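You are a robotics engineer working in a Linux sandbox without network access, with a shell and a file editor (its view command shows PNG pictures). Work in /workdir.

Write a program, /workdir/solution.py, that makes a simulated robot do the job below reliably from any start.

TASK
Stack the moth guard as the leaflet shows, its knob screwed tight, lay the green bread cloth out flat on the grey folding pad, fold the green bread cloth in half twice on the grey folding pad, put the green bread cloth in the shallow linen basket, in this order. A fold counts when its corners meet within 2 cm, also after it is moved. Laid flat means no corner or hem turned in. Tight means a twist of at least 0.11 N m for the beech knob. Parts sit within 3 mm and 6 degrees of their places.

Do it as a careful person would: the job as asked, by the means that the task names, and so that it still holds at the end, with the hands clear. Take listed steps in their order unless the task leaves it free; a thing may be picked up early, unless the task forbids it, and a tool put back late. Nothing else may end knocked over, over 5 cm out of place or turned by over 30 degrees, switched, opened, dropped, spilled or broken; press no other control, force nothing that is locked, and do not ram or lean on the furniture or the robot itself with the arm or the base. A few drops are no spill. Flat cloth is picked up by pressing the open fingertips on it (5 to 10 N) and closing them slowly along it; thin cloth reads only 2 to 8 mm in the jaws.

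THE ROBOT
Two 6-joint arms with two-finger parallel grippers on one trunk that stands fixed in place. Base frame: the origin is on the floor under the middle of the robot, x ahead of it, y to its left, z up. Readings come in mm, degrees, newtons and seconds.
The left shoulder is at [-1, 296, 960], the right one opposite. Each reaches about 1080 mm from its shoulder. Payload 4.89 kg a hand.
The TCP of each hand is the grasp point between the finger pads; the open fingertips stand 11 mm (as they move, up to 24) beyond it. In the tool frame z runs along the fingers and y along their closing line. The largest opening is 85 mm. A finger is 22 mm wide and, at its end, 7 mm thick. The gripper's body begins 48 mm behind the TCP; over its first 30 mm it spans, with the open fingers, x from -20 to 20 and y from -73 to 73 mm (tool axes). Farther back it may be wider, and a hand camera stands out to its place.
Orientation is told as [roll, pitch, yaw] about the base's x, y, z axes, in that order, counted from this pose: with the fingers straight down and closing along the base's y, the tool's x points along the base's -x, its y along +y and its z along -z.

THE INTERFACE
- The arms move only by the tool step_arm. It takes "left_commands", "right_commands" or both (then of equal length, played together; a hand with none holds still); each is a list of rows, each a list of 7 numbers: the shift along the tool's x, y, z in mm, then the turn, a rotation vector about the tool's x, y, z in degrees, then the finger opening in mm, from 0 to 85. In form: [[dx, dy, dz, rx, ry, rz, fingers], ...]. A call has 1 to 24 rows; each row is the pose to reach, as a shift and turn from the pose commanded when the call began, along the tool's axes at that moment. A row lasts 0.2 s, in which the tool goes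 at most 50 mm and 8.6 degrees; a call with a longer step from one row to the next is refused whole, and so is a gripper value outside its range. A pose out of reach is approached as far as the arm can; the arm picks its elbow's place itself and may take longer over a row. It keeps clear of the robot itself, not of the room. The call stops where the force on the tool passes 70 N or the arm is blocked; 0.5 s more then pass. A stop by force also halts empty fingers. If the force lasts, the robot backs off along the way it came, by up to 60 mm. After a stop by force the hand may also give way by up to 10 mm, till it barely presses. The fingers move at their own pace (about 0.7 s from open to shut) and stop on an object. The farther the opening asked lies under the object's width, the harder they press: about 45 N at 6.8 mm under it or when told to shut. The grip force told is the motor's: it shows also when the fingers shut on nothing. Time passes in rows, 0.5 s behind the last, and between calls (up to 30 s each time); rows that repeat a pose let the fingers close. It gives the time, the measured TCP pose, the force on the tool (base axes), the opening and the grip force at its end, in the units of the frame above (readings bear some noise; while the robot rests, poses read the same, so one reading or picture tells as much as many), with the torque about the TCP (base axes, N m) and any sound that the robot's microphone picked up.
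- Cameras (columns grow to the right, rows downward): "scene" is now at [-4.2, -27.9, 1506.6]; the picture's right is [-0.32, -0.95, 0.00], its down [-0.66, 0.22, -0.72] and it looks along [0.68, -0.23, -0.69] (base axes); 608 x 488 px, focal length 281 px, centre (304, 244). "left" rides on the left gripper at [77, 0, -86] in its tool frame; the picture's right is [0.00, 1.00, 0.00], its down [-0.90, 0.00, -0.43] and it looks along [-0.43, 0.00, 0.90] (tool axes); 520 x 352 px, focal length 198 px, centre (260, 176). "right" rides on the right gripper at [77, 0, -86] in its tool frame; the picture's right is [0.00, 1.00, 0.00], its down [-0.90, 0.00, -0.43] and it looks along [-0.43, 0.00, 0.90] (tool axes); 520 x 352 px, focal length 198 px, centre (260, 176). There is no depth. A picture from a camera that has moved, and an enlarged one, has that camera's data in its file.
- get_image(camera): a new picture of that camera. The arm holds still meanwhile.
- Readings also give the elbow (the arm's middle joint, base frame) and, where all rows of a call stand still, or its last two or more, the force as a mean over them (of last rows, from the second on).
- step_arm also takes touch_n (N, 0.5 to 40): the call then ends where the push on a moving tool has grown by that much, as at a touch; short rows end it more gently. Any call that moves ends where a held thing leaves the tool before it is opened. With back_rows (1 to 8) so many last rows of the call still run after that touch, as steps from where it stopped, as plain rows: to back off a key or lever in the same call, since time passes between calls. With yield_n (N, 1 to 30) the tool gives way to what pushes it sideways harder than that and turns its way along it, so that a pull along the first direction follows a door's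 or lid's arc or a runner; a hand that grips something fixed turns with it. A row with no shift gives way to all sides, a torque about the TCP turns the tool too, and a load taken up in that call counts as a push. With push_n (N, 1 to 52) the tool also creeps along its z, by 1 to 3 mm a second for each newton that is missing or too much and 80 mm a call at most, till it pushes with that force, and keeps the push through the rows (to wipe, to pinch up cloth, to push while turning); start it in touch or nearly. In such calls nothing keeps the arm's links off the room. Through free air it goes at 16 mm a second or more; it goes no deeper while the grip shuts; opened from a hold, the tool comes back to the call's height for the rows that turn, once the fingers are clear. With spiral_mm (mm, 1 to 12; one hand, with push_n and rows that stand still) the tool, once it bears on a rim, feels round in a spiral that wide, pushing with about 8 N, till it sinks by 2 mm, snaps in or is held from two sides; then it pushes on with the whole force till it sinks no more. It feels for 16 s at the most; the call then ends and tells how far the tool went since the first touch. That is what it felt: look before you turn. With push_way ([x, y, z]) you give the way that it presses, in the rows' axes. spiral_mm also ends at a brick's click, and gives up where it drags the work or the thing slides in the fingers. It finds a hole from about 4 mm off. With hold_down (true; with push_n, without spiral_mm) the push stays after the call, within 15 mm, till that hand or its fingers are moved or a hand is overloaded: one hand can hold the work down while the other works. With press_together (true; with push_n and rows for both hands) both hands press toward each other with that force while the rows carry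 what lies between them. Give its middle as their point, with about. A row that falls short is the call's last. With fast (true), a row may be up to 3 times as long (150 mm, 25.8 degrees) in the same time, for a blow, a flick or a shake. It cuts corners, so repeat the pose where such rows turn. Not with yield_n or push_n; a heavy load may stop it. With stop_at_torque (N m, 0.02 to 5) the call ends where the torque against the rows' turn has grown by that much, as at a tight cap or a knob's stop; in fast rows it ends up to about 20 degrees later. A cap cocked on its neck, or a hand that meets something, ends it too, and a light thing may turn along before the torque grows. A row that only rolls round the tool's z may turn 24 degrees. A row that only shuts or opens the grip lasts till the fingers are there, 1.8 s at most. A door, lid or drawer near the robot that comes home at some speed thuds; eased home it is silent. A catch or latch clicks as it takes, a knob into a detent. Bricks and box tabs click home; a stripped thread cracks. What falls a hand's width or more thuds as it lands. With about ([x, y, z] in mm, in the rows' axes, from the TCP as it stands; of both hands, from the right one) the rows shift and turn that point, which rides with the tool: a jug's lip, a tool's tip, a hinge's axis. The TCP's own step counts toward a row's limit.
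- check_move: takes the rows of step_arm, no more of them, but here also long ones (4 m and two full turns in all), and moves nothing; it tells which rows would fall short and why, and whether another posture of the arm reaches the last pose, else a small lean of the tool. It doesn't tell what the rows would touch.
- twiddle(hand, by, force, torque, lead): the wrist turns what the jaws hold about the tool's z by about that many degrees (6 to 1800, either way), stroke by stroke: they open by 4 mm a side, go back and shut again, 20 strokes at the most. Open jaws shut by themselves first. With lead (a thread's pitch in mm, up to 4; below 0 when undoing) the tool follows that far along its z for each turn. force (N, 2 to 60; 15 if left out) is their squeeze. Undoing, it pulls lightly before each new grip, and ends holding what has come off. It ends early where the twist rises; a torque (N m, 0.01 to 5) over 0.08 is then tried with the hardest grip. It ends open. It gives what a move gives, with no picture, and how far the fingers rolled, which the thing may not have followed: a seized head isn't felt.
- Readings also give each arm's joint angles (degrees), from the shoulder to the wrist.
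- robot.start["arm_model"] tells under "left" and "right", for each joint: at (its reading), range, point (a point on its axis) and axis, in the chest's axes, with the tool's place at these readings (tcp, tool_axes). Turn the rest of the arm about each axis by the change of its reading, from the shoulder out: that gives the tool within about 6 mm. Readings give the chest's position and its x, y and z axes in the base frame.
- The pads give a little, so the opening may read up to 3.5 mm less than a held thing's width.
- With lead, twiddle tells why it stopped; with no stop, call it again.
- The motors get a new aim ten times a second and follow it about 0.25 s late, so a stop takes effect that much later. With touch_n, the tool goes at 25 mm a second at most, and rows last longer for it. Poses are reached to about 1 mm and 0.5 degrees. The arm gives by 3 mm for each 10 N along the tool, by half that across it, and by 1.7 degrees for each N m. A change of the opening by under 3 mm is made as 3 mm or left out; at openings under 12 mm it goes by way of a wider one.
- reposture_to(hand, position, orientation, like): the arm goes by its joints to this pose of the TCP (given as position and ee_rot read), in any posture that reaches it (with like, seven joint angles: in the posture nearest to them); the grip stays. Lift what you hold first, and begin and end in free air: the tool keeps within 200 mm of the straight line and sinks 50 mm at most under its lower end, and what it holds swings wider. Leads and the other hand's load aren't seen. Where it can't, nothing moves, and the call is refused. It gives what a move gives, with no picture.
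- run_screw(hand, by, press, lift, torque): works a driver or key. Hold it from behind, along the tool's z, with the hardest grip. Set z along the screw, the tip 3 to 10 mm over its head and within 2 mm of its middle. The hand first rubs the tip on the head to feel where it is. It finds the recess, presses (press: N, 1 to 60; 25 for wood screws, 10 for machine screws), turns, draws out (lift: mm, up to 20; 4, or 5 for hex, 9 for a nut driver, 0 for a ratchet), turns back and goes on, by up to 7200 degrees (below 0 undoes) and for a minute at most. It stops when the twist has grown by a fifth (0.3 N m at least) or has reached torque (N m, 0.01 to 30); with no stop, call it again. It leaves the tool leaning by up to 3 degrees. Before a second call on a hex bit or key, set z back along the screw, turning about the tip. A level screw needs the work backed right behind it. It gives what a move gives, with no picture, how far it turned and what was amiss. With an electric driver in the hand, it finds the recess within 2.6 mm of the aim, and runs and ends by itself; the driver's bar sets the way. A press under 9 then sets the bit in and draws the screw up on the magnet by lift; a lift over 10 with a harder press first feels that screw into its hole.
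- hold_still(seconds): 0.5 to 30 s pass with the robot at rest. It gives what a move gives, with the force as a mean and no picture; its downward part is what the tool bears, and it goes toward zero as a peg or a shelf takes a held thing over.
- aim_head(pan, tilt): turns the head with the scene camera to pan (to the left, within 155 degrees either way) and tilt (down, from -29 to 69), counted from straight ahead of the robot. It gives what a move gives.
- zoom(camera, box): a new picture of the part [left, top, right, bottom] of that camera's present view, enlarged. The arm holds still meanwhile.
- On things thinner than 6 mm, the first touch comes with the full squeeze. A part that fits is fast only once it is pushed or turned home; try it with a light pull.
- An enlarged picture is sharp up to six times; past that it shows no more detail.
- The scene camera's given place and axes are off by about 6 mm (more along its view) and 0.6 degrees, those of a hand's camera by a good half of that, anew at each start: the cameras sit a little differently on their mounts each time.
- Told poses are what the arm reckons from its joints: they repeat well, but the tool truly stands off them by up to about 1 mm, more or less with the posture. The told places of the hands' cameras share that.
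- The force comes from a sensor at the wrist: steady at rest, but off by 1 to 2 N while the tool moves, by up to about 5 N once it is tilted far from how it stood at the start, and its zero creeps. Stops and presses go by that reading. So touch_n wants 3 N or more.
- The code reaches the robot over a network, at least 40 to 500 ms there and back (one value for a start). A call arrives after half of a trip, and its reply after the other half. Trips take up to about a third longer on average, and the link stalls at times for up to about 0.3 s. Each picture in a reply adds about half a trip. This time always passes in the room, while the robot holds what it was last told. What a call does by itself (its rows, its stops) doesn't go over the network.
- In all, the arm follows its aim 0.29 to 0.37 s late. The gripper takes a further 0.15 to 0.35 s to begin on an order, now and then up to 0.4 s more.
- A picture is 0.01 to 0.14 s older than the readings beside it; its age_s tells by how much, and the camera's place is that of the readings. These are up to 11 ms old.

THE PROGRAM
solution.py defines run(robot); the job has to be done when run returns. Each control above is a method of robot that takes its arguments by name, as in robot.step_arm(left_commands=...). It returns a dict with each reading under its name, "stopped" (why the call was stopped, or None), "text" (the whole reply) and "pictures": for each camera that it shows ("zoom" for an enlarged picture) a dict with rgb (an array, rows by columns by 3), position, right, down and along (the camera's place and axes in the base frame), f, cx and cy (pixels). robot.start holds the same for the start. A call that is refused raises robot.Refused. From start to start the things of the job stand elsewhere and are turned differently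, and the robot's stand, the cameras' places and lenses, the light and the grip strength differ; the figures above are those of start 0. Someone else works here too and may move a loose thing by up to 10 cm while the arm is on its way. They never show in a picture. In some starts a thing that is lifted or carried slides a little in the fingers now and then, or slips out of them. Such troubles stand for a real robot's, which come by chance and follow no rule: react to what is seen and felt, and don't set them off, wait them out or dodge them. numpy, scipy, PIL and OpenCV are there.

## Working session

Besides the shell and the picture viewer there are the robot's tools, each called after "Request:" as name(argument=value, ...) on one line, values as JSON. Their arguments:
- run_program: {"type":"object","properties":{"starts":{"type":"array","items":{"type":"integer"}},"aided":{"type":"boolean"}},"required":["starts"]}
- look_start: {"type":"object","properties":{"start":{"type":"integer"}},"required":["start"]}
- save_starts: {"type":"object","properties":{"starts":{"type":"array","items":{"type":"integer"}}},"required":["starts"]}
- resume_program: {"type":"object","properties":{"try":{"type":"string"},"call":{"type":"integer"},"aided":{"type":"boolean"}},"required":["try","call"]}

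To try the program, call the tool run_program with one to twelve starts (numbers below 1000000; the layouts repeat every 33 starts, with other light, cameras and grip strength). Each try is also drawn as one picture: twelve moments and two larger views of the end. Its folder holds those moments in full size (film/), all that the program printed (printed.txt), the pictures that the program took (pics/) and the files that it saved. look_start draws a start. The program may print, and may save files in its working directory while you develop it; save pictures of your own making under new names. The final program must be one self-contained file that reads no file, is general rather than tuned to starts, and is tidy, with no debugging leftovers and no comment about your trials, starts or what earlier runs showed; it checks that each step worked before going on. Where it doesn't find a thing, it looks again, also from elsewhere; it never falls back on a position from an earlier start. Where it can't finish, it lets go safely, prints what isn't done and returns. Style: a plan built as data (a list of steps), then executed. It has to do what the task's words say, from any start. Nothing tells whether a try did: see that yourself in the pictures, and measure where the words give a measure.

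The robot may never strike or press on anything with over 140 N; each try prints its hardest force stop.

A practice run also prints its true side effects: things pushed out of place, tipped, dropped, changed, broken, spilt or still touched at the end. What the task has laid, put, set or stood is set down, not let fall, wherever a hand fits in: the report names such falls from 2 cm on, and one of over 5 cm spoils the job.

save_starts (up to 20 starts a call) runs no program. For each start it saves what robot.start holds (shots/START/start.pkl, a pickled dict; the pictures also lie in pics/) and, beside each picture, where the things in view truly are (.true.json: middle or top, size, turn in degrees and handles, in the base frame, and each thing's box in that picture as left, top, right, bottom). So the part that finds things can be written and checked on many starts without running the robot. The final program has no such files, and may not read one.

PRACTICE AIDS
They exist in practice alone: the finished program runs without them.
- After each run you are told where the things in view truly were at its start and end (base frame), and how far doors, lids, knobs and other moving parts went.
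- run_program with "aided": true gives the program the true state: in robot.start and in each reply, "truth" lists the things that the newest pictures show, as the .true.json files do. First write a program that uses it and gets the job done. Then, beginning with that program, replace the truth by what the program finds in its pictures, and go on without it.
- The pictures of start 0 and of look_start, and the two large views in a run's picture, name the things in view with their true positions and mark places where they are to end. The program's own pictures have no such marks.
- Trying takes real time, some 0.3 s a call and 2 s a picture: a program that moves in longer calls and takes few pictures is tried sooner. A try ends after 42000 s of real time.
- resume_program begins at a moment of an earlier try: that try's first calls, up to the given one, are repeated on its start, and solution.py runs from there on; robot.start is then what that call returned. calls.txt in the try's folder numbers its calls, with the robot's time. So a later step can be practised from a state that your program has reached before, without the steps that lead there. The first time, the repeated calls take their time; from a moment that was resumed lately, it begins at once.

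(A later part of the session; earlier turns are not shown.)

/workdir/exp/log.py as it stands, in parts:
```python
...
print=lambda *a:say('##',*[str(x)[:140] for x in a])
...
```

```bash
cd /workdir; cat src/a_base.py src/b_room.py
```

```text
import copy
import math
import random
from collections import namedtuple
from contextlib import suppress
from functools import partial
from itertools import permutations

import cv2
import numpy as np
from scipy import ndimage
from scipy.spatial.transform import Rotation

UP = np.array([0.0, 0.0, 1.0])
FINGERS_DOWN = np.diag([-1.0, 1.0, -1.0])
HANDS = ("left", "right")
SIDES = {"left": 1, "right": -1}
PAD_SIDES = (415, 475)
BASKET_HEIGHT = 46.0


class Miss(Exception):
    """An attempt at a step did not work out."""


class Slip(Miss):
    """What was between the fingers has left them."""


class Undone(Miss):
    """The result of the step before no longer holds."""


# ---------------------------------------------------------------- geometry

def unit(v):
    v = np.asarray(v, float)
    return v / max(np.linalg.norm(v), 1e-9)


def norm(v):
    return float(np.linalg.norm(v))


def at_height(p, z):
    return np.array([p[0], p[1], z], float)


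def heading(deg):
    return np.array([math.cos(math.radians(deg)), math.sin(math.radians(deg)), 0.0])


def bearing(v):
    return math.degrees(math.atan2(v[1], v[0]))


def wrap(deg, period=360.0):
    return (deg + period / 2) % period - period / 2


def turn(axis, deg):
    return Rotation.from_rotvec(unit(axis) * deg, degrees=True).as_matrix()


def turn_vector(matrix):
    return Rotation.from_matrix(matrix).as_rotvec(degrees=True)


def tool_axes(yaw, lean=0.0, toward=None):
    """Fingers down and turned by yaw, then leaned so that they point toward a bearing."""
    axes = turn(UP, yaw) @ FINGERS_DOWN
    if lean:
        axes = turn(np.cross(heading(yaw if toward is None else toward), UP), lean) @ axes
    return axes


def finger_length(opening):
    """How far the fingertips stand beyond the TCP."""
    return 24 - 13 * (opening / 85) ** 1.9


class Frame:
    """A level frame, turned by a yaw."""

    def __init__(self, centre, yaw):
        self.centre, self.yaw = centre, yaw
        self.x, self.y = heading(yaw), heading(yaw + 90)

    def at(self, x, y, z=0.0):
        return self.centre + x * self.x + y * self.y + z * UP

    def local(self, points):
        return (np.asarray(points)[..., :2] - self.centre[:2]) @ np.array([self.x[:2], self.y[:2]]).T


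class Picture:
    """A camera picture with its pinhole model."""

    def __init__(self, data):
        self.rgb = np.ascontiguousarray(data["rgb"])
        self.position = np.array(data["position"], float)
        self.axes = np.array([unit(data[k]) for k in ("right", "down", "along")])
        self.f = float(data["f"])
        self.centre = np.array([data["cx"], data["cy"]], float) - 0.5
        self.size = np.array(self.rgb.shape[1::-1])
        self.free = np.ones(self.rgb.shape[:2], bool)

    def pixel(self, points):
        local = (np.asarray(points, float) - self.position) @ self.axes.T
        return self.centre + self.f * local[..., :2] / np.maximum(local[..., 2:], 1e-3)

    def box(self, point, radius):
        """The part of the picture that shows a ball."""
        sight = unit(point - self.position)
        marks = self.pixel([point + s * radius * unit(np.cross(sight, a)) for a in self.axes[:2] for s in (1, -1)])
        size = self.size * np.clip((np.ptp(marks, axis=0) / self.size).max(), 1 / 6, 0.98)
        corner = np.clip((marks.min(0) + marks.max(0) - size) / 2, 0, self.size - size)
        return [round(float(v)) for v in (*corner, *(corner + size))]

    def hide_hand(self, p, axes, opening):
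        """Marks the pixels that the camera's own gripper covers."""
        half, tip = opening / 2, finger_length(opening)
        blocks = [(12, [(half - 1, tip + 1), (half + 8, tip + 1), (half - 1, tip - 40), (half + 9, tip - 40)]),
                  (19, [(half + 2, tip - 24), (half + 16, tip - 24), (half - 6, tip - 44), (8, -56), (73, -56)]),
                  (20, [(0, -46), (40, -46), (0, -70), (73, -70)])]
        covered = np.zeros(self.free.shape, np.uint8)
        for depth, outline in blocks:
            for side in (1, -1):
                corners = np.array([(x, side * y, z) for y, z in outline for x in (depth, -depth)])
                cv2.fillConvexPoly(covered, cv2.convexHull(self.pixel(p + corners @ axes.T).astype(np.int32)), 1)
        self.free = covered == 0


# ---------------------------------------------------------------- the arms

class Reach:
    """Inverse kinematics of one arm in the posture that it starts in."""

    def __init__(self, model, chest):
        point, axis = np.array(model["point"], float), np.array(model["axis"], float)
        self.base = point[0] + chest
        self.range = np.array(model["range"], float)
        across = unit(axis[1])
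        flat = lambda v: v - across * (v @ across)
        self.upper, self.fore = norm(flat(point[3] - point[1])), norm(flat(point[4] - point[3]))
        self.offset = (point[5] - point[0]) @ across
        self.side = np.sign(self.offset)
        tcp, along = np.array(model["tcp"], float), np.array(model["tool_axes"], float)[2]
        self.hand = (tcp - point[5]) @ along
        self.wrist = abs((tcp - point[5]) @ unit(axis[5]))

    def solve(self, p, axes):
        """The spare reach in mm and the joint angles, with the places of the wrist."""
        centre = p - self.hand * axes[:, 2]
        d = centre - self.base
        radius = max(norm(d[:2]), abs(self.offset) + 1)
        azimuth = bearing(d) - math.degrees(math.asin(self.offset / radius))
        out, across = heading(azimuth), heading(azimuth + 90)
        w = unit(np.cross(axes[:, 2], across))
        joint = centre - self.wrist * w
        x, z = (joint - self.base) @ out, joint[2] - self.base[2]
        span = math.hypot(x, z)
        cosine = (span ** 2 - self.upper ** 2 - self.fore ** 2) / (2 * self.upper * self.fore)
        elbow = math.acos(np.clip(cosine, -1, 1))
        inner = math.atan2(self.fore * math.sin(elbow), self.upper + self.fore * math.cos(elbow))
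        shoulder = 90 - math.degrees(math.atan2(z, x) + inner)
        pitch = shoulder + math.degrees(elbow) + math.degrees(math.atan2(w[2], w @ out))
        roll = 90 - self.side * math.degrees(math.asin(np.clip(axes[:, 2] @ across, -1, 1)))
        spin = self.side * math.degrees(math.atan2(w @ axes[:, 1], -w @ axes[:, 0]))
        angles = np.array([self.side * azimuth, shoulder, 0, math.degrees(elbow), pitch, roll, spin])
        return self.upper + self.fore - span, angles, centre, joint - self.offset * across

    def margin(self, p, axes):
        """How comfortably a pose is reached; below zero it is not."""
        spare, angles, _, _ = self.solve(np.asarray(p, float), axes)
        room = np.minimum(angles - self.range[:, 0], self.range[:, 1] - angles)[[0, 1, 4, 5, 6]]
        return min(spare - 6, 3 * (room.min() - 4), 3 * (66 - abs(angles[5] - 90)), 3 * (156 - angles[3]))

    def nearest(self, p, axes, spare=4):
        """The place, drawn toward the shoulder as far as it is out of reach."""
        return p + 1.3 * min(0, self.solve(p, axes)[0] - spare) * unit(at_height(p - self.base, 0))

    def between(self, start, end):
        """Poses on the straight line from one pose to another that turn the wrist within its range."""
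        ends = []
        for p, axes in (start, end):
            a = self.solve(p, axes)[1]
            ends.append(np.radians([self.side * a[0], a[4] - a[1] - a[3], self.side * (90 - a[5]), self.side * a[6]]))
        count = math.ceil(np.abs(ends[1] - ends[0]).max() / math.radians(35))
        poses = []
        for t in np.arange(1, count) / max(count, 1):
            azimuth, pitch, roll, spin = ends[0] + t * (ends[1] - ends[0])
            out = heading(math.degrees(azimuth))
            across = np.cross(UP, out)
            w = math.cos(pitch) * out + math.sin(pitch) * UP
            z = math.sin(roll) * across + math.cos(roll) * np.cross(across, w)
            x = -math.cos(spin) * w - math.sin(spin) * np.cross(z, w)
            p, axes = start[0] + t * (end[0] - start[0]), np.column_stack([x, np.cross(z, x), z])
            poses.append((self.nearest(p, axes, 20), axes))
        return poses + [end]

    def balls(self, p, axes, opening):
        """Balls (centre and radius) that cover the hand, its camera and the wrist."""
        tip, half = finger_length(opening), opening / 2
        hand = [(0, 0, -72, 30), (0, 0, -108, 40), (0, 0, -150, 41), (0, 0, -195, 43), (0, 0, -250, 52),
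                (50, 0, -100, 13), (82, 0, -97, 22)]
        for s in (1, -1):
            hand += [(6, s * (half + 3), tip - 6, 6), (-6, s * (half + 3), tip - 6, 6), (0, s * half, tip - 20, 11),
                     (0, s * (half + 8), tip - 40, 14), (0, s * (0.7 * half + 22), -42, 20),
                     (0, s * (0.4 * half + 36), -62, 21)]
        hand = np.array(hand, float)
        _, angles, centre, joint = self.solve(p, axes)
        across = self.offset * heading(self.side * angles[0] + 90)
        wrist = [(*(joint + t * across), 52) for t in (0, 0.5, 1)] + [(*(joint + across + centre) / 2, 44)]
        return np.vstack([np.column_stack([p + hand[:, :3] @ axes.T, hand[:, 3]]), wrist])


class Body:
    """The robot's controls in terms of poses in the base frame."""

    def __init__(self, robot):
        self.robot = robot
        self.state = dict(robot.start)
        chest = np.array(self.state["chest position"], float)
        self.reach = {h: Reach(self.state["arm_model"][h], chest) for h in HANDS}
        self.aim = {h: self.pose(h) for h in HANDS}
        self.opening = {h: min(85.0, self.width(h)) for h in HANDS}
        self.first = {h: (Picture(robot.start["pictures"][h]), self.pose(h), self.width(h)) for h in HANDS}
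        self.camera_offset = {h: np.zeros(3) for h in HANDS}
        self.scene = Picture(robot.start["pictures"]["scene"])

    def pose(self, hand):
        angles = self.state[hand + "_ee_rot"]
        axes = Rotation.from_euler("xyz", angles, degrees=True).as_matrix() @ FINGERS_DOWN
        return np.array(self.state[hand + "_position"], float), axes

    def width(self, hand):
        return float(self.state[hand + "_grip_width"])

    def force(self, hand):
        return np.array(self.state[hand + "_wrist_force"], float)

    def call(self, name, **arguments):
        try:
            reply = getattr(self.robot, name)(**{key: value for key, value in arguments.items() if value is not None})
        except self.robot.Refused as refusal:
            raise Miss(f"{name} was refused: {refusal}") from None
        self.state.update(reply)
        return reply

    def commands(self, poses):
        """Rows for the robot; poses maps a hand to its rows (position, axes, opening)."""
        commands = {}
        for hand, rows in poses.items():
            p0, axes0 = self.aim[hand]
            commands[hand + "_commands"] = [
                [round(float(v), 3) for v in (*(axes0.T @ (p - p0)), *turn_vector(axes0.T @ axes), opening)]
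                for p, axes, opening in rows]
        return commands

    def reaches(self, hand, way):
        """Whether the robot reckons that a hand gets through some waypoints."""
        return f"{hand} hand would fall short" not in self.call("check_move", **self.commands({hand: way}))

    def play(self, poses, **options):
        """Moves through rows in one call."""
        reply = self.call("step_arm", **self.commands(poses), **options)
        bent = reply["stopped"] or any(k in options for k in ("push_n", "yield_n"))
        for hand, rows in poses.items():
            p, axes, self.opening[hand] = rows[-1]
            here, facing = self.pose(hand)
            astray = norm(here - p) > 3 or norm(turn_vector(facing.T @ axes)) > 2
            self.aim[hand] = (here, facing) if bent or astray else (np.array(p, float), axes)
        if reply["stopped"] and "asked" not in reply["stopped"]:
            raise (Slip if "left the tool" in reply["stopped"] else Miss)(reply["stopped"])
        return reply

    def travel(self, ways, pace=42.0, **options):
        """Moves hands together through waypoints (position, axes, opening); None keeps a value."""
        last = {h: (*self.aim[h], self.opening[h]) for h in ways}
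        rows = {h: [] for h in ways}
        for leg in range(max(map(len, ways.values()))):
            goal = {h: tuple(old if new is None else new for old, new in zip(last[h], way[min(leg, len(way) - 1)]))
                    for h, way in ways.items()}
            swing = {h: turn_vector(last[h][1].T @ goal[h][1]) for h in ways}
            count = 1
            for h in ways:
                shift = norm(goal[h][0] - last[h][0])
                spin = 22 if shift < 1e-3 and norm(swing[h][:2]) < 1e-3 else 8
                count = max(count, math.ceil(max(shift / pace, norm(swing[h]) / spin) - 1e-6))
            for h in ways:
                for t in np.arange(1, count + 1) / count:
                    rows[h].append((last[h][0] + t * (goal[h][0] - last[h][0]),
                                    last[h][1] @ Rotation.from_rotvec(t * swing[h], degrees=True).as_matrix(),
                                    goal[h][2]))
            last = goal
        total = len(next(iter(rows.values())))
        chunk = math.ceil(total / math.ceil(total / 24))
        for first in range(0, total, chunk):
            reply = self.play({h: r[first:first + chunk] for h, r in rows.items()}, **options)
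            if reply["stopped"]:
                break
            if any(norm(self.pose(h)[0] - r[first:first + chunk][-1][0]) > 20 for h, r in rows.items()):
                raise Miss("a hand did not reach its place")
        return reply

    def route(self, hand, stops):
        """Waypoints through the stops (position, axes, opening) that keep the wrist within its range."""
        way, last = [], self.aim[hand]
        for p, axes, opening in stops:
            goal = (last[0] if p is None else p, last[1] if axes is None else axes)
            way += [(*pose, opening) for pose in self.reach[hand].between(last, goal)]
            last = goal
        return way

    def go(self, hand, p=None, axes=None, opening=None, **options):
        return self.travel({hand: self.route(hand, [(p, axes, opening)])}, **options)

    def camera(self, hand, pose):
        """Where a hand's camera is, and its axes, with the tool at a pose."""
        picture, (p, axes), _ = self.first[hand]
        change = pose[1] @ axes.T
        return pose[0] + change @ (picture.position - p) + pose[1] @ self.camera_offset[hand], picture.axes @ change.T

    def look(self, camera, point=None, radius=None):
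        """A new picture, enlarged round a point if one is given."""
        whole = self.scene
        if camera in HANDS:
            p, axes = self.pose(camera)
            whole = copy.copy(self.first[camera][0])
            whole.position, whole.axes = self.camera(camera, (p, axes))
        if point is None:
            picture = Picture(self.call("get_image", camera=camera)["pictures"][camera])
        else:
            picture = Picture(self.call("zoom", camera=camera, box=whole.box(point, radius))["pictures"]["zoom"])
        if camera in HANDS:
            picture.position += axes @ self.camera_offset[camera]
            picture.hide_hand(p, axes, self.width(camera))
        return picture


# ---------------------------------------------------------------- the table and what stands on it

class Room:
    """The table, pad and basket; what a hand must keep clear of is listed as upright posts (x, y, top, radius)."""

    def __init__(self, body):
        self.body = body
        self.z = np.mean([body.pose(h)[0][2] for h in HANDS]) - 320
        self.pad = self.basket = None
        self.posts = {}

    def clearance(self, hand, p, axes, opening, ignore=()):
        """The gap in mm between a hand at a pose and the nearest thing."""
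        balls = self.body.reach[hand].balls(np.asarray(p, float), axes, opening)
        gap = (balls[:, 2] - balls[:, 3])[balls[:, 3] > 15].min() - self.z
        posts = [post for name, group in self.posts.items() if name not in ignore for post in group]
        if posts:
            posts = np.array(posts, float)
            beside = np.linalg.norm(balls[:, None, :2] - posts[:, :2], axis=-1) - posts[:, 3]
            above = balls[:, 2:3] - posts[:, 2]
            apart = np.where((beside > 0) & (above > 0), np.hypot(beside, above), np.maximum(beside, above))
            gap = min(gap, (apart - balls[:, 3:]).min())
        return float(gap)

    def ease(self, hand, poses, opening, ignore=()):
        """The least of spare reach and clearance over some poses; below zero they will not do."""
        return min(min(self.body.reach[hand].margin(p, axes), self.clearance(hand, p, axes, opening, ignore))
                   for p, axes in poses)

    def twist(self, hand, pose):
        """How far the wrist has to roll to get to a pose."""
        solve = self.body.reach[hand].solve
        return abs(solve(*pose)[1][6] - solve(*self.body.aim[hand])[1][6])

    def over(self, hand, p, axes, opening=None, height=225):
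        """Waypoints up to a height above the table, across and down to a pose."""
        here, facing = self.body.aim[hand]
        stops = []
        for place, turned, wide in ((here, facing, None), (p, axes, opening)):
            if place[2] < self.z + height - 10:
                stops.append((self.body.reach[hand].nearest(at_height(place, self.z + height), turned), turned, wide))
        return self.body.route(hand, stops + [(p, axes, opening)])

    def hop(self, hand, p, axes, opening=None, height=225, **options):
        return self.body.travel({hand: self.over(hand, p, axes, opening, height)}, **options)

    def berth(self, hand):
        """A place out of the way, in front of the hand's own shoulder."""
        reach = self.body.reach[hand]
        return at_height(reach.base + [380, -60 * reach.side, 0], self.z + 330)

    def park(self, *hands):
        ways = {hand: self.over(hand, self.berth(hand), tool_axes(0), 85) for hand in hands
                if norm(self.body.aim[hand][0] - self.berth(hand)) > 40}
        if ways:
            self.body.travel(ways)

    def view(self, hand, point, distance, radius=None, leans=(-6, 4, -16, 14, -26, 24, -38, 36), yaws=range(-180, 180, 30)):
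        """A picture of a point from as nearly above as the hand gets."""
        poses = []
        for lean in leans:
            for yaw in yaws:
                axes = tool_axes(yaw, lean)
                camera = self.body.camera(hand, (np.zeros(3), axes))[0]
                pose = point - distance * (axes @ unit([-0.115, 0, 1])) - camera, axes
                cost = abs(lean + 6) + 0.08 * self.twist(hand, pose) - 10 * min(0, self.ease(hand, [pose], 85) - 8)
                poses.append((cost, pose))
        self.hop(hand, *min(poses, key=lambda option: option[0])[1], 85)
        return self.body.look(hand, point, radius) if radius else self.body.look(hand)

    def sweep(self, point, height=450):
        """Two enlarged pictures from one place of the right hand's camera that together show the whole pad."""
        body, pictures = self.body, []
        stances = [tool_axes(self.pad.yaw, lean) for lean in (-8, 12)]
        stances = [(body.camera("right", (np.zeros(3), axes))[0], axes) for axes in stances]
        eye = point - 95 * self.pad.x + height * UP
        for camera, axes in 2 * stances:
            eye = body.reach["right"].nearest(eye - camera, axes, 8) + camera
        for (camera, axes), ahead in zip(stances, (-135, 100)):
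            self.hop("right", eye - camera, axes, 85)
            pictures.append(body.look("right", point + ahead * self.pad.x, 195))
        return pictures

    def green_heaps(self, picture, near, half):
        """The middles of green patches on the table, the largest first."""
        plan = Plan(picture, at_height(near, self.z + 30), half, 4.0)
        green = tint(plan.rgb, "green")
        mask = plan.seen & (green - ndimage.median_filter(green[::8, ::8], 15).repeat(8, 0).repeat(8, 1)
                            [:len(green), :len(green)] > 0.14)
        labels, count = ndimage.label(opened(closed(mask, 3), 4))
        patches = sorted((plan.xy[labels == k + 1] for k in range(count)), key=len, reverse=True)
        return [patch for patch in patches if len(patch) > 250]

    def calibrate(self):
        """Finds where the hand cameras sit, from their own fingers seen against several backgrounds."""
        body = self.body
        self.park(*HANDS)
        views = {h: [body.first[h]] for h in HANDS}
        body.camera_offset = {h: np.zeros(3) for h in HANDS}
        for yaw in (110, 55, -50, 0):
            body.travel({h: [(None, tool_axes(yaw * body.reach[h].side), 85)] for h in HANDS})
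            for hand in HANDS:
                views[hand].append((body.look(hand), body.pose(hand), body.width(hand)))
        body.camera_offset = {h: camera_offset(views[h]) for h in HANDS}

    def sight_pad(self, near):
        """Looks for the pad round a place, moving over it; gives the pad, the green heaps on it and two pictures."""
        for _ in range(3):
            pictures = [self.view("right", near + [-70, y, 0], 500, leans=(0, 10, 20, 30), yaws=(0,)) for y in (0, -240)]
            z = table_height(pictures, near, self.z + np.arange(-130, 130, 4.0))
            pad = Square(pictures[0], at_height(near, z), 400, PAD_SIDES, "slate", far=0.2)
            if norm((pad.centre - near)[:2]) < 170:
                break
            near = at_height(pad.at(-60, 0), self.z)
        return pad, self.green_heaps(pictures[0], pad.centre, pad.half + 30), pictures

    def survey(self):
        """Finds the table's height, the pad under the cloth and the basket."""
        self.park(*HANDS)
        patches = self.green_heaps(self.body.look("scene"), np.array([520.0, 0, 0]), 680)
        places = [patch.mean(0) for patch in patches[:2]] + [(760, y) for y in (-300, -80, -520)]
        for place in places:
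            pad, heaps, pictures = self.sight_pad(at_height(place, self.z))
            if pad.score > 0.24 and heaps:
                self.posts["cloth"] = [(*xy, pad.centre[2] + 85, 16) for xy in heaps[0][::24]]
                if self.touch(pad):
                    break
        else:
            raise Miss("the pad with the cloth is not in sight")
        self.z = self.body.pose("right")[0][2] - finger_length(0)
        pad = self.pad = Square(pictures[0], at_height(pad.centre, self.z), 40, PAD_SIDES, "slate", far=0.2)
        self.posts["leaflet"] = [(*pad.at(pad.half + back, y)[:2], self.z + top, 30) for y in range(-304, 305, 38)
                                 for back, top in ((-50, 60), (-25, 130), (0, 200), (30, 280))]
        self.basket = Frame(pad.at(0, -pad.half - 160, BASKET_HEIGHT), pad.yaw)
        if not self.see_basket(pictures[1]):
            self.find_basket()
        self.park("right")

    def see_basket(self, picture):
        """Notes where the basket is, if a picture shows it."""
        basket = Square(picture, self.basket.centre, 190, (220, 315), "brown")
        if basket.score < 0.38:
            return False
        self.basket = basket
        edge = np.linspace(-1, 1, 17) * basket.half
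        self.posts["basket"] = [(*basket.at(*xy)[:2], self.z + BASKET_HEIGHT + 5, 9) for along in edge
                                for side in edge[[0, -1]] for xy in ((along, side), (side, along))]
        return True

    def find_basket(self):
        for shift in ((0, 0), (-80, 60), (80, -60), (-60, -120)):
            if self.see_basket(self.view("right", self.basket.at(*shift), 400)):
                return
        raise Miss("the basket is not in sight")

    def touch(self, pad):
        """Feels for the pad on a bare spot; tells whether it is there."""
        axes = tool_axes(0)
        spots = [pad.at(x, y, finger_length(0)) for x in (-180, -120, -50) for y in range(-120, 121, 40)]
        spot = max(spots, key=lambda p: self.ease("right", [(p, axes)], 0))
        self.hop("right", spot + 24 * UP, axes, 0)
        return bool(self.body.go("right", spot - 48 * UP, touch_n=3, pace=2)["stopped"])
```

```bash
cd /workdir; cat tools/cl.py; cat exp/log.py; for r in 053 054 055 056 057 059 060; do for d in runs/${r}_start*; do l=$(grep FOLD $d/log.txt | tail -1); n=$(grep -c "lay_in" $d/log.txt); echo "${d:5:3}_${d: -3} $n $l" | cut -c1-110; done; done | grep "FOLD 4"
```

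```text
import sys,glob,re
# compact cloth log of a run
for d in sorted(glob.glob(f'runs/{sys.argv[1]}*')):
    o=[]; L=open(d+'/log.txt').read().split('\n')
    for i,l in enumerate(L):
        m=re.match(r'\[ *\d+\|(\d+)\|\d+s\] *(.*)',l)
        if not m: continue
        n,t=m[1],m[2].split()
        if t[0]=='str': o.append('s'+'/'.join([t[1]]+[x.split('/')[1] for x in t[2:]]))
        elif t[0]=='cover' and float(t[1])<=.3: o[-1]+='x'
        elif t[0]=='hem' and t[1]=='True': o.append('H')
        elif t[0]=='smooth': o.append('w')
        elif t[0]=='open' and len(t)>1 and not t[1].startswith(('0.1','0.2','0.3')): o.append(f'o@{n}')
        elif t[0]=='FLAT' and not o[-1:]==['F']: o.append('F')
        elif t[0]=='FOLD':
            tr=L[i+1].split('true')[1].split()[0] if 'true' in L[i+1] else ''
            k=f'{t[1]}:{t[3]}={tr}'
            if not o or not o[-1].startswith(k[:2]) or float(t[3])>19: o.append(k+f'@{n}')
        elif t[0]=='##' and o: o.append('#')
    print(d.split('start')[1],' '.join(o))
# ---- dev logging round the real program
import os as _os, traceback as _tb
_START=int(_os.getcwd().split('start')[-1]) if 'start' in _os.getcwd() else -1
print=lambda *a:say('##',*[str(x)[:140] for x in a])
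_G={}
def _wrapm(cls,name,after):
    f=getattr(cls,name)
    def g(self,*a,**k):
        r=f(self,*a,**k)
        try: after(self,r,*a)
        except Miss: raise
        except Exception as e: say('logerr',name,repr(e)[:60]) if 'truth' in _G['room'].body.state else None
        return r
    setattr(cls,name,g)
def _near(b,name,p):
    t=truth(b,name)
    return min(t,key=lambda t:norm((np.array(t.get('centre',t.get('top')))-p)[:2])) if t else None
def _cl(self,r,kind,c,*a):
    t=_near(self.body,kind.name,c); e=None if r[0] is None else (r[0]-t['centre'])[:2]
    if e is None or norm(e)>2.5 or t['tilt']>2 or r[1] is not None: say('look',kind.name[-4:],e,'tilt',t['tilt'],r[1])
def _rod(self,r,*a):
    t=truth(self.body,'moth guard foot')[0]; say('.rod',(self.rod-t['centre'])[:2],'tip',self.tip-t['foot_top_z'][1],'tilt',t['tilt'])
def _scan(self,r,*a): say('.scan',a,self.rod[:2],' '.join(f"{p.kind.name[-4]}{p.score:.2f}" for p in self.loose))
_wrapm(Guard,'close_look',_cl); _wrapm(Guard,'sight_rod',_rod); _wrapm(Guard,'scan',_scan)
_wrapm(Guard,'grasp',lambda s,r,k,*a:say('.grasp',r[2]-s.room.z,s.body.width('left')-2*k.radius*s.scale))
_wrapm(Guard,'shift',lambda s,r,k,b,*a:say('shift',k.name[-4:],*a))
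_wrapm(Guard,'stack',lambda s,r,k:say('.top',len(s.stacked),s.top-s.base,s.scale))
def _knob(s,r):
    b=s.body; zoom_at(b,'scene',b.scene,at_height(s.rod,s.top-70),150); say('GUARD done')
    k,f=truth(b,'beech knob')[0],truth(b,'moth guard foot')[0]; say('.knob',k['foot_top_z'][0]-f['foot_top_z'][1],np.array(k['centre'])-f['centre'])
_wrapm(Guard,'screw_knob',_knob)
_wrapm(Guard,'tighten',lambda s,r,k:say('tighten',r,s.body.state['left_moment'][2],k))
def _room(s,r,b): _G['room']=s
_wrapm(Room,'__init__',_room)
def _sv(s,r): say('.offset',*s.body.camera_offset.values()); say('.grey folding pad',s.pad.centre); say('.PAD',s.pad.yaw); say('.basket',s.basket.centre)
_wrapm(Room,'survey',_sv); _wrapm(Room,'sweep',lambda s,r,*a:say('.SWEEP'))
_wrapm(Room,'see_basket',lambda s,r,*a:say('.see_basket',r,s.basket.centre,s.basket.yaw,s.basket.half,s.basket.score))
_wrapm(Cloth,'feel_edge',lambda s,r:(_G.update(C=s),say('.edge',s.room.pad.local(s.edge.centre),s.edge.yaw-s.room.pad.yaw,s.room.pad.half,list(s.lean.values()))))
def T3(C):
    c=np.array(truth(C.body,'green bread cloth')[0]['own_corners']); return np.c_[C.edge.local(c),c[:,2]-C.room.z]
def snap(s,tag,z=250):
    t=truth(s.body,'green bread cloth')
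    if not t: return say(tag)
    t=t[0]; c=np.array(t['own_corners'])
    say(tag,*[f"{h[0]}{np.argmin(np.linalg.norm(c-s.tip(h),axis=1))}/{np.linalg.norm(c-s.tip(h),axis=1).min():.0f}" for h in HANDS if s.body.opening[h]==0])
_wrapm(Spreader,'take_lowest',lambda s,r,*a:snap(s,f'took {s.span():.0f}',350))
_wrapm(Spreader,'stretch',lambda s,r,*a:snap(s,f'str {s.span():.0f}',250))
def _lo(s,r,*a):
    c=np.array(truth(s.body,'green bread cloth')[0]['own_corners']); say('.tip',(r-c[np.argmin(c[:,2])]).round())
_wrapm(Spreader,'sight_lowest',_lo)
def _q(q): return (q.sides.round(),'sk%.0f bl%.0f rg%.0f'%(q.skew,q.blunt.max(),q.ragged))
def _fl(s,r,o):
    q=Quad(o,s.edge.yaw); t=truth(s.body,'green bread cloth')
    say('FLAT' if r<s.BLUNT else 'open',t[0]['lies_open'] if t else '',*((q.blunt.round(),*(_q(q)+(min(q.hems),) if r>99 else ()),'z',T3(s)[[np.argmin(np.linalg.norm(T3(s)[:,:2]-s.edge.local(c),axis=1)) for c in q.corners],2].round() if t else '') if o.area>90000 else ()))
_wrapm(Spreader,'bluntness',_fl); _wrapm(Spreader,'smooth',lambda s,r,*a:say('smooth'))
_tt=turned_thing
def turned_thing(*a):
    r=_tt(*a); say('knobfit',r[0],r[2][2]); return r
_sc=sheet_length
def sheet_length(*a):
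    r=_sc(*a); say('cover %.0f'%(r or 0)); return r
def _mf(s,r,q,n):
    say('FOLD',n,'est %.0f'%r,*_q(q))
    c=T3(s); d=np.linalg.norm(c[:,None]-c,axis=-1)[np.triu_indices(4,1)]
    say('   true',np.sort(d)[:2].round() if n==2 else round(d.max()),(c-c.mean(0)*(n==4))[:,:2].round())
_wrapm(Folder,'misfit',_mf)
_wrapm(Cloth,'swivel',lambda s,r,m,a,*_:say('swivel',round(a)))
_wrapm(Spreader,'take_hem',lambda s,r,o:say('hem',r))
_wrapm(Cloth,'clamp',lambda s,r,a,*_:say('.clamp',[s.body.width(h) for h in a]))
_nc=near_corner
def near_corner(p,guess,yaw,side):
    r=_nc(p,guess,yaw,side); C=_G['C']
    if truth(C.body,'green bread cloth'):
        d=T3(C)[:,:2]-C.edge.local(r); say('.corner',side,(C.edge.local(r)-C.edge.local(guess)).round(),d[(np.linalg.norm(d,axis=1)<40)&(T3(C)[:,2]<30)].round())
    return r
_run=run
def run(robot):
    try: _run(robot)
    except Exception: say('CRASH',_tb.format_exc()[-700:])
def _ser(v):
    if isinstance(v,np.ndarray): return f"np.array({v.tolist()})"
    if isinstance(v,Kind): return {FOOT:'FOOT',RING:'RING',CAPSULE:'CAPSULE',KNOB:'KNOB'}[v]
    if isinstance(v,Part): return "Part(%s)"%','.join(map(_ser,v))
    if isinstance(v,Frame): return f"_fr({_ser(v.centre)},{float(v.yaw)},{getattr(v,'half',0)})"
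    if isinstance(v,dict): return "{%s}"%','.join(f"{k!r}:{_ser(x)}" for k,x in v.items() if k not in('room','body'))
    if isinstance(v,(list,tuple)): return "[%s]"%','.join(map(_ser,v))
    return repr(v.item() if isinstance(v,np.generic) else v)
def _fr(c,y,h):
    f=Frame(c,y); f.half=h; f.score=1; return f
_wrapm(Guard,'__init__',lambda s,r,*a:_G.update(G=s)); _wrapm(Cloth,'__init__',lambda s,r,*a:_G.update(C=s))
_c1=Body.call
def _dump(self,name,**k):
    if 'C' in _G:
        s=_ser([vars(_G['room']),vars(_G['G']),vars(_G['C']),dict(camera_offset=self.camera_offset,opening=self.opening)])
        if s!=_G.get('last'): _G['last']=s; open('state.txt','a').write(f"{_N[0]} {s}\n")
    return _c1(self,name,**k)
Body.call=_dump
054_822 0 [3171|680|1468s] FOLD 4 est 10 [180,185,181,178] sk2 bl5 rg4
056_825 0 [5314|816|1773s] FOLD 4 est 21 [193,186,186,185] sk6 bl9 rg7
056_830 0 [2363|433|956s] FOLD 4 est 12 [178,184,180,181] sk5 bl4 rg4
056_832 0 [2351|416|878s] FOLD 4 est 10 [180,185,181,181] sk0 bl6 rg4
056_836 0 [2770|514|1136s] FOLD 4 est 14 [180,185,182,177] sk1 bl5 rg3
056_838 0 [2748|418|1076s] FOLD 4 est 10 [178,185,182,182] sk0 bl6 rg4
056_842 0 [5212|809|1753s] FOLD 4 est 17 [179,184,175,181] sk2 bl4 rg3
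056_848 0 [3779|527|1296s] FOLD 4 est 13 [180,185,183,178] sk7 bl7 rg3
056_850 0 [2266|431|910s] FOLD 4 est 10 [180,185,181,178] sk2 bl9 rg4
056_854 0 [2102|419|876s] FOLD 4 est 9 [179,184,182,182] sk4 bl6 rg4
059_870 0 [3041|516|1255s] FOLD 4 est 17 [180,188,183,181] sk6 bl8 rg5
059_871 0 [2933|490|1108s] FOLD 4 est 19 [178,187,183,175] sk3 bl5 rg4
059_872 0 [2290|450|930s] FOLD 4 est 14 [178,188,183,184] sk2 bl6 rg5
059_873 0 [5969|949|2247s] FOLD 4 est 18 [187,190,180,178] sk4 bl6 rg6
059_874 0 [5612|880|2214s] FOLD 4 est 8 [179,182,182,180] sk3 bl5 rg3
059_876 0 [2691|480|1168s] FOLD 4 est 15 [178,187,182,177] sk7 bl6 rg6
059_877 0 [2344|449|934s] FOLD 4 est 12 [179,186,184,179] sk1 bl4 rg3
059_878 0 [4686|780|1903s] FOLD 4 est 11 [180,187,182,179] sk0 bl4 rg3
059_879 0 [6587|962|2392s] FOLD 4 est 19 [179,186,183,174] sk5 bl6 rg4
059_880 0 [3095|539|1190s] FOLD 4 est 7 [181,184,184,181] sk1 bl5 rg6
059_881 0 [2427|443|997s] FOLD 4 est 13 [180,186,183,179] sk1 bl6 rg4
060_882 0 [3486|565|1220s] FOLD 4 est 11 [180,186,182,181] sk4 bl6 rg4
060_883 0 [2519|417|952s] FOLD 4 est 14 [178,185,183,180] sk3 bl4 rg4
060_884 0 [2500|419|940s] FOLD 4 est 9 [180,185,183,181] sk7 bl8 rg4
060_885 0 [2219|401|843s] FOLD 4 est 11 [179,182,182,180] sk6 bl4 rg3
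060_886 0 [4485|671|1523s] FOLD 4 est 18 [177,184,182,178] sk6 bl10 rg3
060_887 0 [3121|472|1141s] FOLD 4 est 9 [181,185,183,185] sk9 bl5 rg4
060_888 0 [5043|796|1692s] FOLD 4 est 10 [180,185,183,178] sk0 bl5 rg3
060_889 0 [1813|420|849s] FOLD 4 est 39 [202,175,184,187] sk6 bl9 rg8
060_890 0 [2396|423|883s] FOLD 4 est 10 [183,185,183,179] sk3 bl6 rg6
060_893 0 [4258|621|1478s] FOLD 4 est 9 [181,185,182,180] sk0 bl4 rg4
060_908 0 [2216|411|875s] FOLD 4 est 16 [181,185,182,175] sk1 bl5 rg3
060_911 0 [2767|423|979s] FOLD 4 est 20 [174,182,183,183] sk8 bl14 rg7
```

```bash
cd /workdir; cat src/d_outline.py; cat tools/lib.py
```

```text
# ---------------------------------------------------------------- seeing the cloth

class Corner:
    """A true corner of the cloth with the hems that leave it, anticlockwise (+1) and clockwise (-1)."""

    def __init__(self, tip, hems):
        self.tip, self.hems = tip, hems
        self.way = {s: unit(h[min(len(h) - 1, 22)] - tip) for s, h in hems.items()}
        self.inward = unit(self.way[1] + self.way[-1])
        self.length = {s: 2.0 * (len(h) - 1) for s, h in hems.items()}


class Outline:
    """The cloth from above: its rim every 2 mm, which parts of that are hem, and its true corners."""

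    def __init__(self, picture, centre):
        plan = self.plan = Plan(picture, centre, 340)
        light, over_red, over_blue = log_colours(plan.rgb)
        green = over_red + 0.45 * over_blue
        middle = plan.seen & (np.abs(plan.xy - centre[:2]).max(-1) < 215)
        plain = np.percentile(green[plan.seen], 35)
        tinted = green[middle & (green > plain + 0.14)]
        full = np.median(tinted) if tinted.size > 500 else plain + 0.3
        self.green = (green - plain) / (full - plain)
        self.light = light
        core = opened(self.green > 0.7, 4) & plan.seen
        yellow = over_red < (np.median(over_red[core]) - 0.35 if core.any() else 0)
        dyed = opened((self.green > 0.45) & ~yellow & plan.seen, 1)
        dyed = ndimage.binary_propagation(core, mask=closed(dyed, 9)) & dyed
        self.mask = ndimage.binary_fill_holes(largest(closed(dyed, 13)))
        self.area = float(self.mask.sum())
        self.corners = []
        if self.area < 3000:
            return
        self.whole = not (ndimage.binary_dilation(self.mask, iterations=3) & ~plan.seen).any()
        self.middle = plan.xy[self.mask].mean(0)
        self.stripes = self.mask & opened(self.green < 0.4, 2)
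        self.rim = self._trace()
        self.hem = self._hem_contrast()
        self.corners = self._find_corners()

    def _trace(self):
        found, _ = cv2.findContours(self.mask.astype(np.uint8), cv2.RETR_EXTERNAL, cv2.CHAIN_APPROX_NONE)
        rim = found[0][:, 0].astype(float)
        if cv2.contourArea(found[0], True) < 0:
            rim = rim[::-1]
        rim = ndimage.gaussian_filter1d(rim, 1.5, axis=0, mode="wrap")
        loop = np.vstack([rim, rim[:1]])
        run = np.r_[0, np.cumsum(np.linalg.norm(np.diff(loop, axis=0), axis=1))]
        marks = np.linspace(0, run[-1], int(run[-1] / 2), endpoint=False)
        return np.stack([np.interp(marks, run, loop[:, k]) for k in (0, 1)], -1) + self.plan.origin

    def _hem_contrast(self):
        """How plainly the stitched line of a hem runs beside each point of the rim."""
        smooth = ndimage.gaussian_filter1d(self.rim, 2.0, axis=0, mode="wrap")
        ahead = np.roll(smooth, -2, 0) - np.roll(smooth, 2, 0)
        inward = left_of(ahead) / np.maximum(np.linalg.norm(ahead, axis=1, keepdims=True), 1e-6)
        depths = np.arange(2.0, 18.1, 0.5)
        strip = sample(self.light, smooth[:, None] + inward[:, None] * depths[:, None] - self.plan.origin)
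        line = np.minimum(strip[:, :-14], strip[:, 14:]) - strip[:, 7:-7]
        line = ndimage.median_filter(ndimage.maximum_filter1d(line, 3, axis=1), (9, 1), mode="wrap")
        return line.max(1)

    def _find_corners(self):
        rim, count = self.rim, len(self.rim)
        ahead, behind = np.roll(rim, -12, 0) - np.roll(rim, -2, 0), np.roll(rim, 2, 0) - np.roll(rim, 12, 0)
        bend = np.degrees(np.arctan2((left_of(behind) * ahead).sum(1), (behind * ahead).sum(1)))
        jut = np.linalg.norm(rim - (np.roll(rim, 6, 0) + np.roll(rim, -6, 0)) / 2, axis=1) * np.sign(bend)
        peaks = np.flatnonzero((jut == ndimage.maximum_filter1d(jut, 15, mode="wrap")) & (bend > 58) & (bend < 122))
        kinks = (np.abs(bend) > 33) & (np.abs(jut) == ndimage.maximum_filter1d(np.abs(jut), 9, mode="wrap"))
        hemmed = self.hem > 0.035
        lost = ~ndimage.minimum_filter1d(ndimage.maximum_filter1d(hemmed, 13, mode="wrap"), 13, mode="wrap")
        corners = []
        for peak in peaks:
            hems = {}
            for sense in (1, -1):
                order = (peak + sense * np.arange(min(count - 1, 190))) % count
                stops = np.flatnonzero((kinks | lost)[order[8:]])
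                end = 8 + stops[0] if len(stops) else len(order) - 1
                near = np.flatnonzero(kinks[order[end:end + 8]])
                end += near[0] if len(near) else 0
                if end >= 16 and hemmed[order[7:16]].mean() > 0.6:
                    hems[sense] = rim[order[:end + 1]]
            if len(hems) == 2:
                corner = Corner(rim[peak], hems)
                spot = np.linalg.norm(self.plan.xy - corner.tip - 52 * corner.inward, axis=-1) < 36
                if self.stripes[spot].mean() > 0.06:
                    corners.append(corner)
        return corners


class Quad:
    """Four straight sides fitted to an outline. Seen toward a bearing, its corners are listed anticlockwise
    from the near left one, and its sides from the near one."""

    def __init__(self, outline, toward):
        rim = outline.rim
        yaw = toward + wrap(cv2.minAreaRect(rim.astype(np.float32))[2] - toward, 90)
        normals = np.array([heading(yaw + turned)[:2] for turned in (180, 270, 0, 90)])
        offsets = (rim @ normals.T).max(0)
        for _ in range(6):
            apart = rim @ normals.T - offsets
            owner = np.argmax(apart, 1)
            for k in range(4):
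                weights = (owner == k) / (1 + (apart[:, k] / 4) ** 2) + 1e-9
                across = np.linalg.eigh(np.cov(rim.T, aweights=weights, bias=True))[1][:, 0]
                normals[k] = across * np.sign(across @ normals[k])
                offsets[k] = np.average(rim, 0, weights) @ normals[k]
        self.corners = np.array([at_height(np.linalg.lstsq(normals[[k - 1, k]], offsets[[k - 1, k]], rcond=None)[0],
                                           outline.plan.z) for k in range(4)])
        self.sides = np.linalg.norm(np.roll(self.corners, -1, 0) - self.corners, axis=1)
        self.middle = self.corners.mean(0)
        self.yaw = bearing(self.corners[0] - self.corners[1]) - 90
        self.skew = abs(norm(self.corners[0] - self.corners[2]) - norm(self.corners[1] - self.corners[3]))
        self.tips = np.array([at_height(self._tip(rim, corner[:2]), outline.plan.z) for corner in self.corners])
        self.blunt = np.array([np.linalg.norm(rim - tip[:2], axis=1).min() for tip in self.tips])
        self.ragged = np.abs((rim @ normals.T - offsets).max(1)).max()
        self.hems = [((outline.hem > 0.035) & (owner == k)).sum() / (1 + (owner == k).sum()) for k in range(4)]
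        self.hemmed = np.argmax(self.hems + np.roll(self.hems, 1))

    @staticmethod
    def _tip(rim, corner):
        """Where the stretches of the rim on both sides of a corner would meet."""
        nearest = np.argmin(np.linalg.norm(rim - corner, axis=1))
        runs = [rim[(nearest + sense * np.arange(9, 32)) % len(rim)] for sense in (1, -1)]
        normals = [np.linalg.eigh(np.cov(run.T))[1][:, 0] for run in runs]
        return corner + np.linalg.lstsq(normals, [n @ (run.mean(0) - corner) for n, run in zip(normals, runs)], 0.2)[0]


def cloth_edge(picture, start, end, outward, within):
    """How far outward of a line on the table the cloth's edge runs."""
    offsets = np.arange(-within, within, 0.5)
    pixels = picture.pixel(np.linspace(start, end, 25)[:, None] + offsets[:, None] * outward)
    seen = sample(np.pad(picture.free, 1).astype(float), pixels + 1) > 0.99
    green = np.where(seen, sample(tint(picture.rgb, "green"), pixels), np.nan)[:, seen.any(0)]
    if green.shape[1] > 20:
        green = np.nanpercentile(green, 65, axis=0)
        dyed = ndimage.binary_opening(green > np.percentile(green, 93) - 0.17, iterations=3)
        if dyed.any() and not dyed[-8:].any():
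            return offsets[seen.any(0)][dyed].max()
    raise Miss("the edge of the cloth is not where it should be")


def near_corner(picture, guess, yaw, side):
    """Where the cloth's near corner on a side lies, seen toward a bearing."""
    ahead, outward = heading(yaw), side * heading(yaw + 90)
    for first, last, within in ((20, 70, 45), (6, 30, 16)):
        guess = guess + outward * cloth_edge(picture, guess + first * ahead, guess + last * ahead, outward, within)
        guess = guess - ahead * cloth_edge(picture, guess - 5 * outward, guess - 0.8 * last * outward, -ahead, within)
    return guess


def silhouette(picture):
    """The pixels that show the hanging cloth."""
    green, over_red = tint(picture.rgb, "green"), log_colours(picture.rgb)[1]
    plain, full = np.percentile(green[picture.free], (50, 96))
    dyed = (green > plain + max(0.11, 0.42 * (full - plain))) & (over_red > np.median(over_red[picture.free]) + 0.04)
    dyed = opened(dyed & picture.free, 1)
    linked = cv2.dilate(dyed.astype(np.uint8), disc(12))
    return closed(dyed & ndimage.binary_propagation(opened(closed(dyed, 3), 12), mask=linked), 11)


def lowest_tip(pictures, grip, floor):
    """The lowest tip of the cloth that hangs under a grip, or None. One of the pictures may miss it edge-on."""
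    gaps = [cv2.distanceTransform((~np.pad(silhouette(p), 200)).astype(np.uint8), cv2.DIST_L2, 5) / p.f for p in pictures]
    away = unit(at_height(grip - pictures[-1].position, 0))
    low, high = at_height(grip - 130, floor), grip + [130, 130, -70]
    for cell in (4.0, 1.0):
        points = np.stack(np.meshgrid(*(np.arange(a, b, cell) for a, b in zip(low, high))), -1).reshape(-1, 3)
        apart = np.sort([sample(gap, picture.pixel(points) + 200) * np.linalg.norm(points - picture.position, axis=1)
                         for picture, gap in zip(pictures, gaps)], axis=0)
        astray = np.maximum(0, apart[1] - cell) + np.maximum(0, apart[2] - 28)
        behind = (points - grip) @ away
        best = np.argmin(points[:, 2] + 0.15 * behind + 1.5 * np.maximum(0, behind - 50) + 0.7 * apart.sum(0) + 3 * astray)
        low, high = points[best] - 14, points[best] + 14
    return points[best] if astray[best] < 10 else None


def sheet_length(picture, left, right):
    """How far a cloth hangs down from two grips, or None if it does not hang open under both."""
    across, down = np.meshgrid(np.arange(-220, 221, 4.0), np.arange(0, 430, 4.0))
    points = (left + right) / 2 + across[..., None] * unit(right - left) - down[..., None] * UP
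    green = sample(blurred(tint(picture.rgb, "green"), 1.5), picture.pixel(points))
    plain, full = np.median(green[down > 370]), np.percentile(green[(np.abs(across) < 90) & (np.abs(down - 70) < 35)], 60)
    cloth = largest(closed(opened(green > plain + max(0.1, (full - plain) / 2), 1), 6))
    columns = [np.abs(across - 95 * side) < 28 for side in (1, -1)]
    if min(cloth[column & (np.abs(down - 215) < 35)].mean() for column in columns) > 0.3:
        return np.clip(max(down[cloth & column].max() for column in columns), 270, 350)
    return None
import json,glob,os,sys,pickle
import numpy as np, cv2
def load(*parts):
    g={}
    for p in parts: exec(compile(open('/workdir/src/'+p).read(),p,'exec'),g)
    return g
def pic(g,f):
    m=json.load(open(f[:-4]+'.json')); m['rgb']=cv2.imread(f)[...,::-1]
    p=g['Picture'](m); p.meta=m
    if m.get('offset') is not None:
        st=m['state']; h=m['hand']; ax=g['Rotation'].from_euler('xyz',st[h+'_ee_rot'],degrees=True).as_matrix()@g['FINGERS_DOWN']
        p.position=p.position+ax@m['offset']; p.hide_hand(np.array(st[h+'_position']),ax,st[h+'_grip_width'])
    return p
def tile(ims,cols,out='/workdir/view/a.png',scale=1):
    ims=[i if i.ndim==3 else np.dstack([i]*3) for i in ims]
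    h=max(i.shape[0] for i in ims); w=max(i.shape[1] for i in ims)
    ims=[np.pad(i,((0,h-i.shape[0]),(0,w-i.shape[1]),(0,0))) for i in ims]
    while len(ims)%cols: ims.append(ims[0]*0)
    im=np.vstack([np.hstack(ims[i:i+cols]) for i in range(0,len(ims),cols)]).astype(np.uint8)
    if scale!=1: im=cv2.resize(im,None,fx=scale,fy=scale,interpolation=cv2.INTER_AREA)
    cv2.imwrite(out,im[...,::-1])
def label(im,t,y=14):
    cv2.putText(im,t,(3,y),0,0.45,(0,0,0),3); cv2.putText(im,t,(3,y),0,0.45,(255,255,0),1); return im
def things(s):
    T={}
    for c in ['scene','left','right']:
        for x in json.load(open(f'/workdir/shots/{s%33}/pics/000_{c}.true.json'))['things']:
            T[(x['name'],tuple(x.get('centre',x.get('top'))))]=x
    o={}
    for k,x in T.items(): o.setdefault(k[0],[]).append(x)
    return o
```

```bash
cd /workdir; cat > tools/pairs.py <<'E'
import sys,glob,re
for a in sys.argv[1:]:
  for d in sorted(glob.glob(f'runs/{a}_start*')):
    L=open(d+'/log.txt').read().split('\n'); F=[]
    for i,l in enumerate(L):
        if 'FOLD 4' in l and 'true' in L[i+1]: F.append((int(l.split('|')[1]),l.split('est ')[1].split()[0],L[i+1].split('true')[1].split()[0],L[i+1].split('true')[1].split(None,1)[1]))
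    e=[l for l in L if '.edge' in l]
    for p,q in zip(F,F[1:]):
        if q[0]-p[0] in (17,18): print(d[5:8],d[-3:],e[-1].split()[-1],'pad',p[1],p[2],'basket',q[1],q[2],q[3])
E
python3 tools/pairs.py 052 053 054 056 059 060; grep -h check_move runs/060_start911/calls.txt | cut -c1-200; python3 - <<'E'
import json
for l in open('/workdir/runs/060_start911/calls.jsonl'):
    r=json.loads(l)
    if r.get('name')=='check_move' or r.get('call')=='check_move': print({k:(v if k not in('args','truth') else '') for k,v in r.items() if 'fall' in k or k=='n' or 'text' in k})
E
```

```text
054 822 [48,48] pad 5 248 basket 10 248 [[102,-9],[32,-86],[-146,-27],[12,122]]
056 830 [48,48] pad 9 10 basket 12 9 [[5,1],[-2,-5],[-0,2],[-2,1]]
056 832 [48,48] pad 13 15 basket 10 14 [[2,0],[-4,-8],[2,4],[1,3]]
056 836 [48,48] pad 16 22 basket 14 18 [[-6,-9],[-1,6],[-0,3],[8,1]]
056 838 [48,48] pad 16 12 basket 10 13 [[2,3],[-5,-7],[1,2],[3,1]]
056 842 [48,42] pad 5 11 basket 17 12 [[-4,4],[-4,-6],[6,-1],[2,3]]
056 848 [48,48] pad 7 7 basket 13 13 [[2,-1],[-4,-1],[-3,1],[5,1]]
056 850 [48,48] pad 8 13 basket 10 13 [[-3,5],[-2,-7],[6,1],[-0,2]]
056 854 [48,48] pad 9 12 basket 9 12 [[4,2],[-4,-6],[-1,2],[0,2]]
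059 870 [48,48] pad 12 19 basket 17 22 [[-3,4],[7,7],[-3,-10],[-1,-1]]
059 871 [48,48] pad 8 11 basket 19 14 [[-2,-7],[1,4],[2,3],[0,-1]]
059 872 [48,48] pad 14 14 basket 14 15 [[-3,-9],[3,2],[-1,3],[0,3]]
059 873 [48,48] pad 11 17 basket 18 15 [[-1,-0],[-5,-3],[6,7],[-1,-3]]
059 874 [48,48] pad 9 12 basket 8 12 [[-0,2],[6,2],[-5,-2],[-0,-1]]
059 876 [48,42] pad 6 9 basket 15 12 [[2,3],[2,-1],[-3,-6],[-1,4]]
059 877 [48,45] pad 8 12 basket 12 12 [[5,4],[1,-3],[-4,-5],[-2,4]]
059 878 [48,32] pad 12 20 basket 11 15 [[-4,-7],[-3,4],[-1,1],[8,1]]
059 879 [48,48] pad 6 10 basket 19 12 [[1,2],[3,-1],[-1,-4],[-3,2]]
059 880 [48,48] pad 13 17 basket 7 16 [[-7,-1],[-2,-3],[0,-3],[8,6]]
059 881 [48,48] pad 15 16 basket 13 13 [[2,0],[-4,-6],[-0,1],[3,4]]
060 882 [48,48] pad 13 12 basket 11 14 [[-2,2],[-3,-6],[6,4],[-1,-1]]
060 883 [48,48] pad 10 9 basket 14 12 [[-4,3],[-3,-3],[6,-0],[1,1]]
060 884 [48,42] pad 9 12 basket 9 13 [[-2,0],[5,2],[2,-2],[-6,0]]
060 885 [48,48] pad 12 9 basket 11 8 [[4,2],[-2,-4],[-0,-1],[-1,2]]
060 886 [48,48] pad 10 10 basket 18 13 [[-5,0],[6,1],[2,-3],[-4,2]]
060 887 [48,48] pad 10 14 basket 9 15 [[-5,-0],[-3,-0],[7,4],[0,-3]]
060 888 [48,48] pad 13 12 basket 10 12 [[-3,0],[7,-1],[-0,-0],[-4,1]]
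060 890 [48,48] pad 15 23 basket 10 20 [[-3,0],[13,5],[-5,-4],[-5,-2]]
060 893 [48,36] pad 15 15 basket 9 14 [[-2,1],[-3,1],[-4,-4],[8,2]]
060 908 [48,42] pad 12 8 basket 16 11 [[-1,-5],[-2,3],[-0,1],[3,-0]]
060 911 [48,32] pad 11 10 basket 20 24 [[2,3],[11,-9],[-6,5],[-7,2]]
235 548.2 s check_move
236 548.6 s check_move
237 549.0 s check_move
238 549.3 s check_move
239 549.7 s check_move
240 550.0 s check_move
241 550.4 s check_move
{'n': 235}
{'n': 236, 'right hand would fall short': "row 4, 6, 7, 8 (row 4: the arm would meet the robot's body; short by 37.0 mm and 0.0 degrees; no clear posture reaches the last pose from here; it does with the tool turned by [-2.0, -15.0, 0.0] degrees about the base axes)"}
{'n': 237, 'right hand would fall short': "row 4, 6, 7, 8 (row 4: the arm would meet the robot's body; short by 10.0 mm and 0.0 degrees; no clear posture reaches the last pose from here; it does with the tool turned by [-2.0, -15.0, 0.0] degrees about the base axes)"}
{'n': 238, 'right hand would fall short': "row 6, 7, 8 (row 6: the arm would meet the robot's body; short by 159.0 mm and 0.0 degrees; another posture of the arm reaches the last pose)"}
{'n': 239, 'right hand would fall short': "row 7, 8 (row 7: the arm would meet the robot's body; short by 135.0 mm and 0.0 degrees; another posture of the arm reaches the last pose)"}
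{'n': 240, 'right hand would fall short': "row 7 (row 7: the arm would meet the robot's body; short by 104.0 mm and 0.0 degrees; another posture of the arm reaches the last pose)"}
{'n': 241}
```

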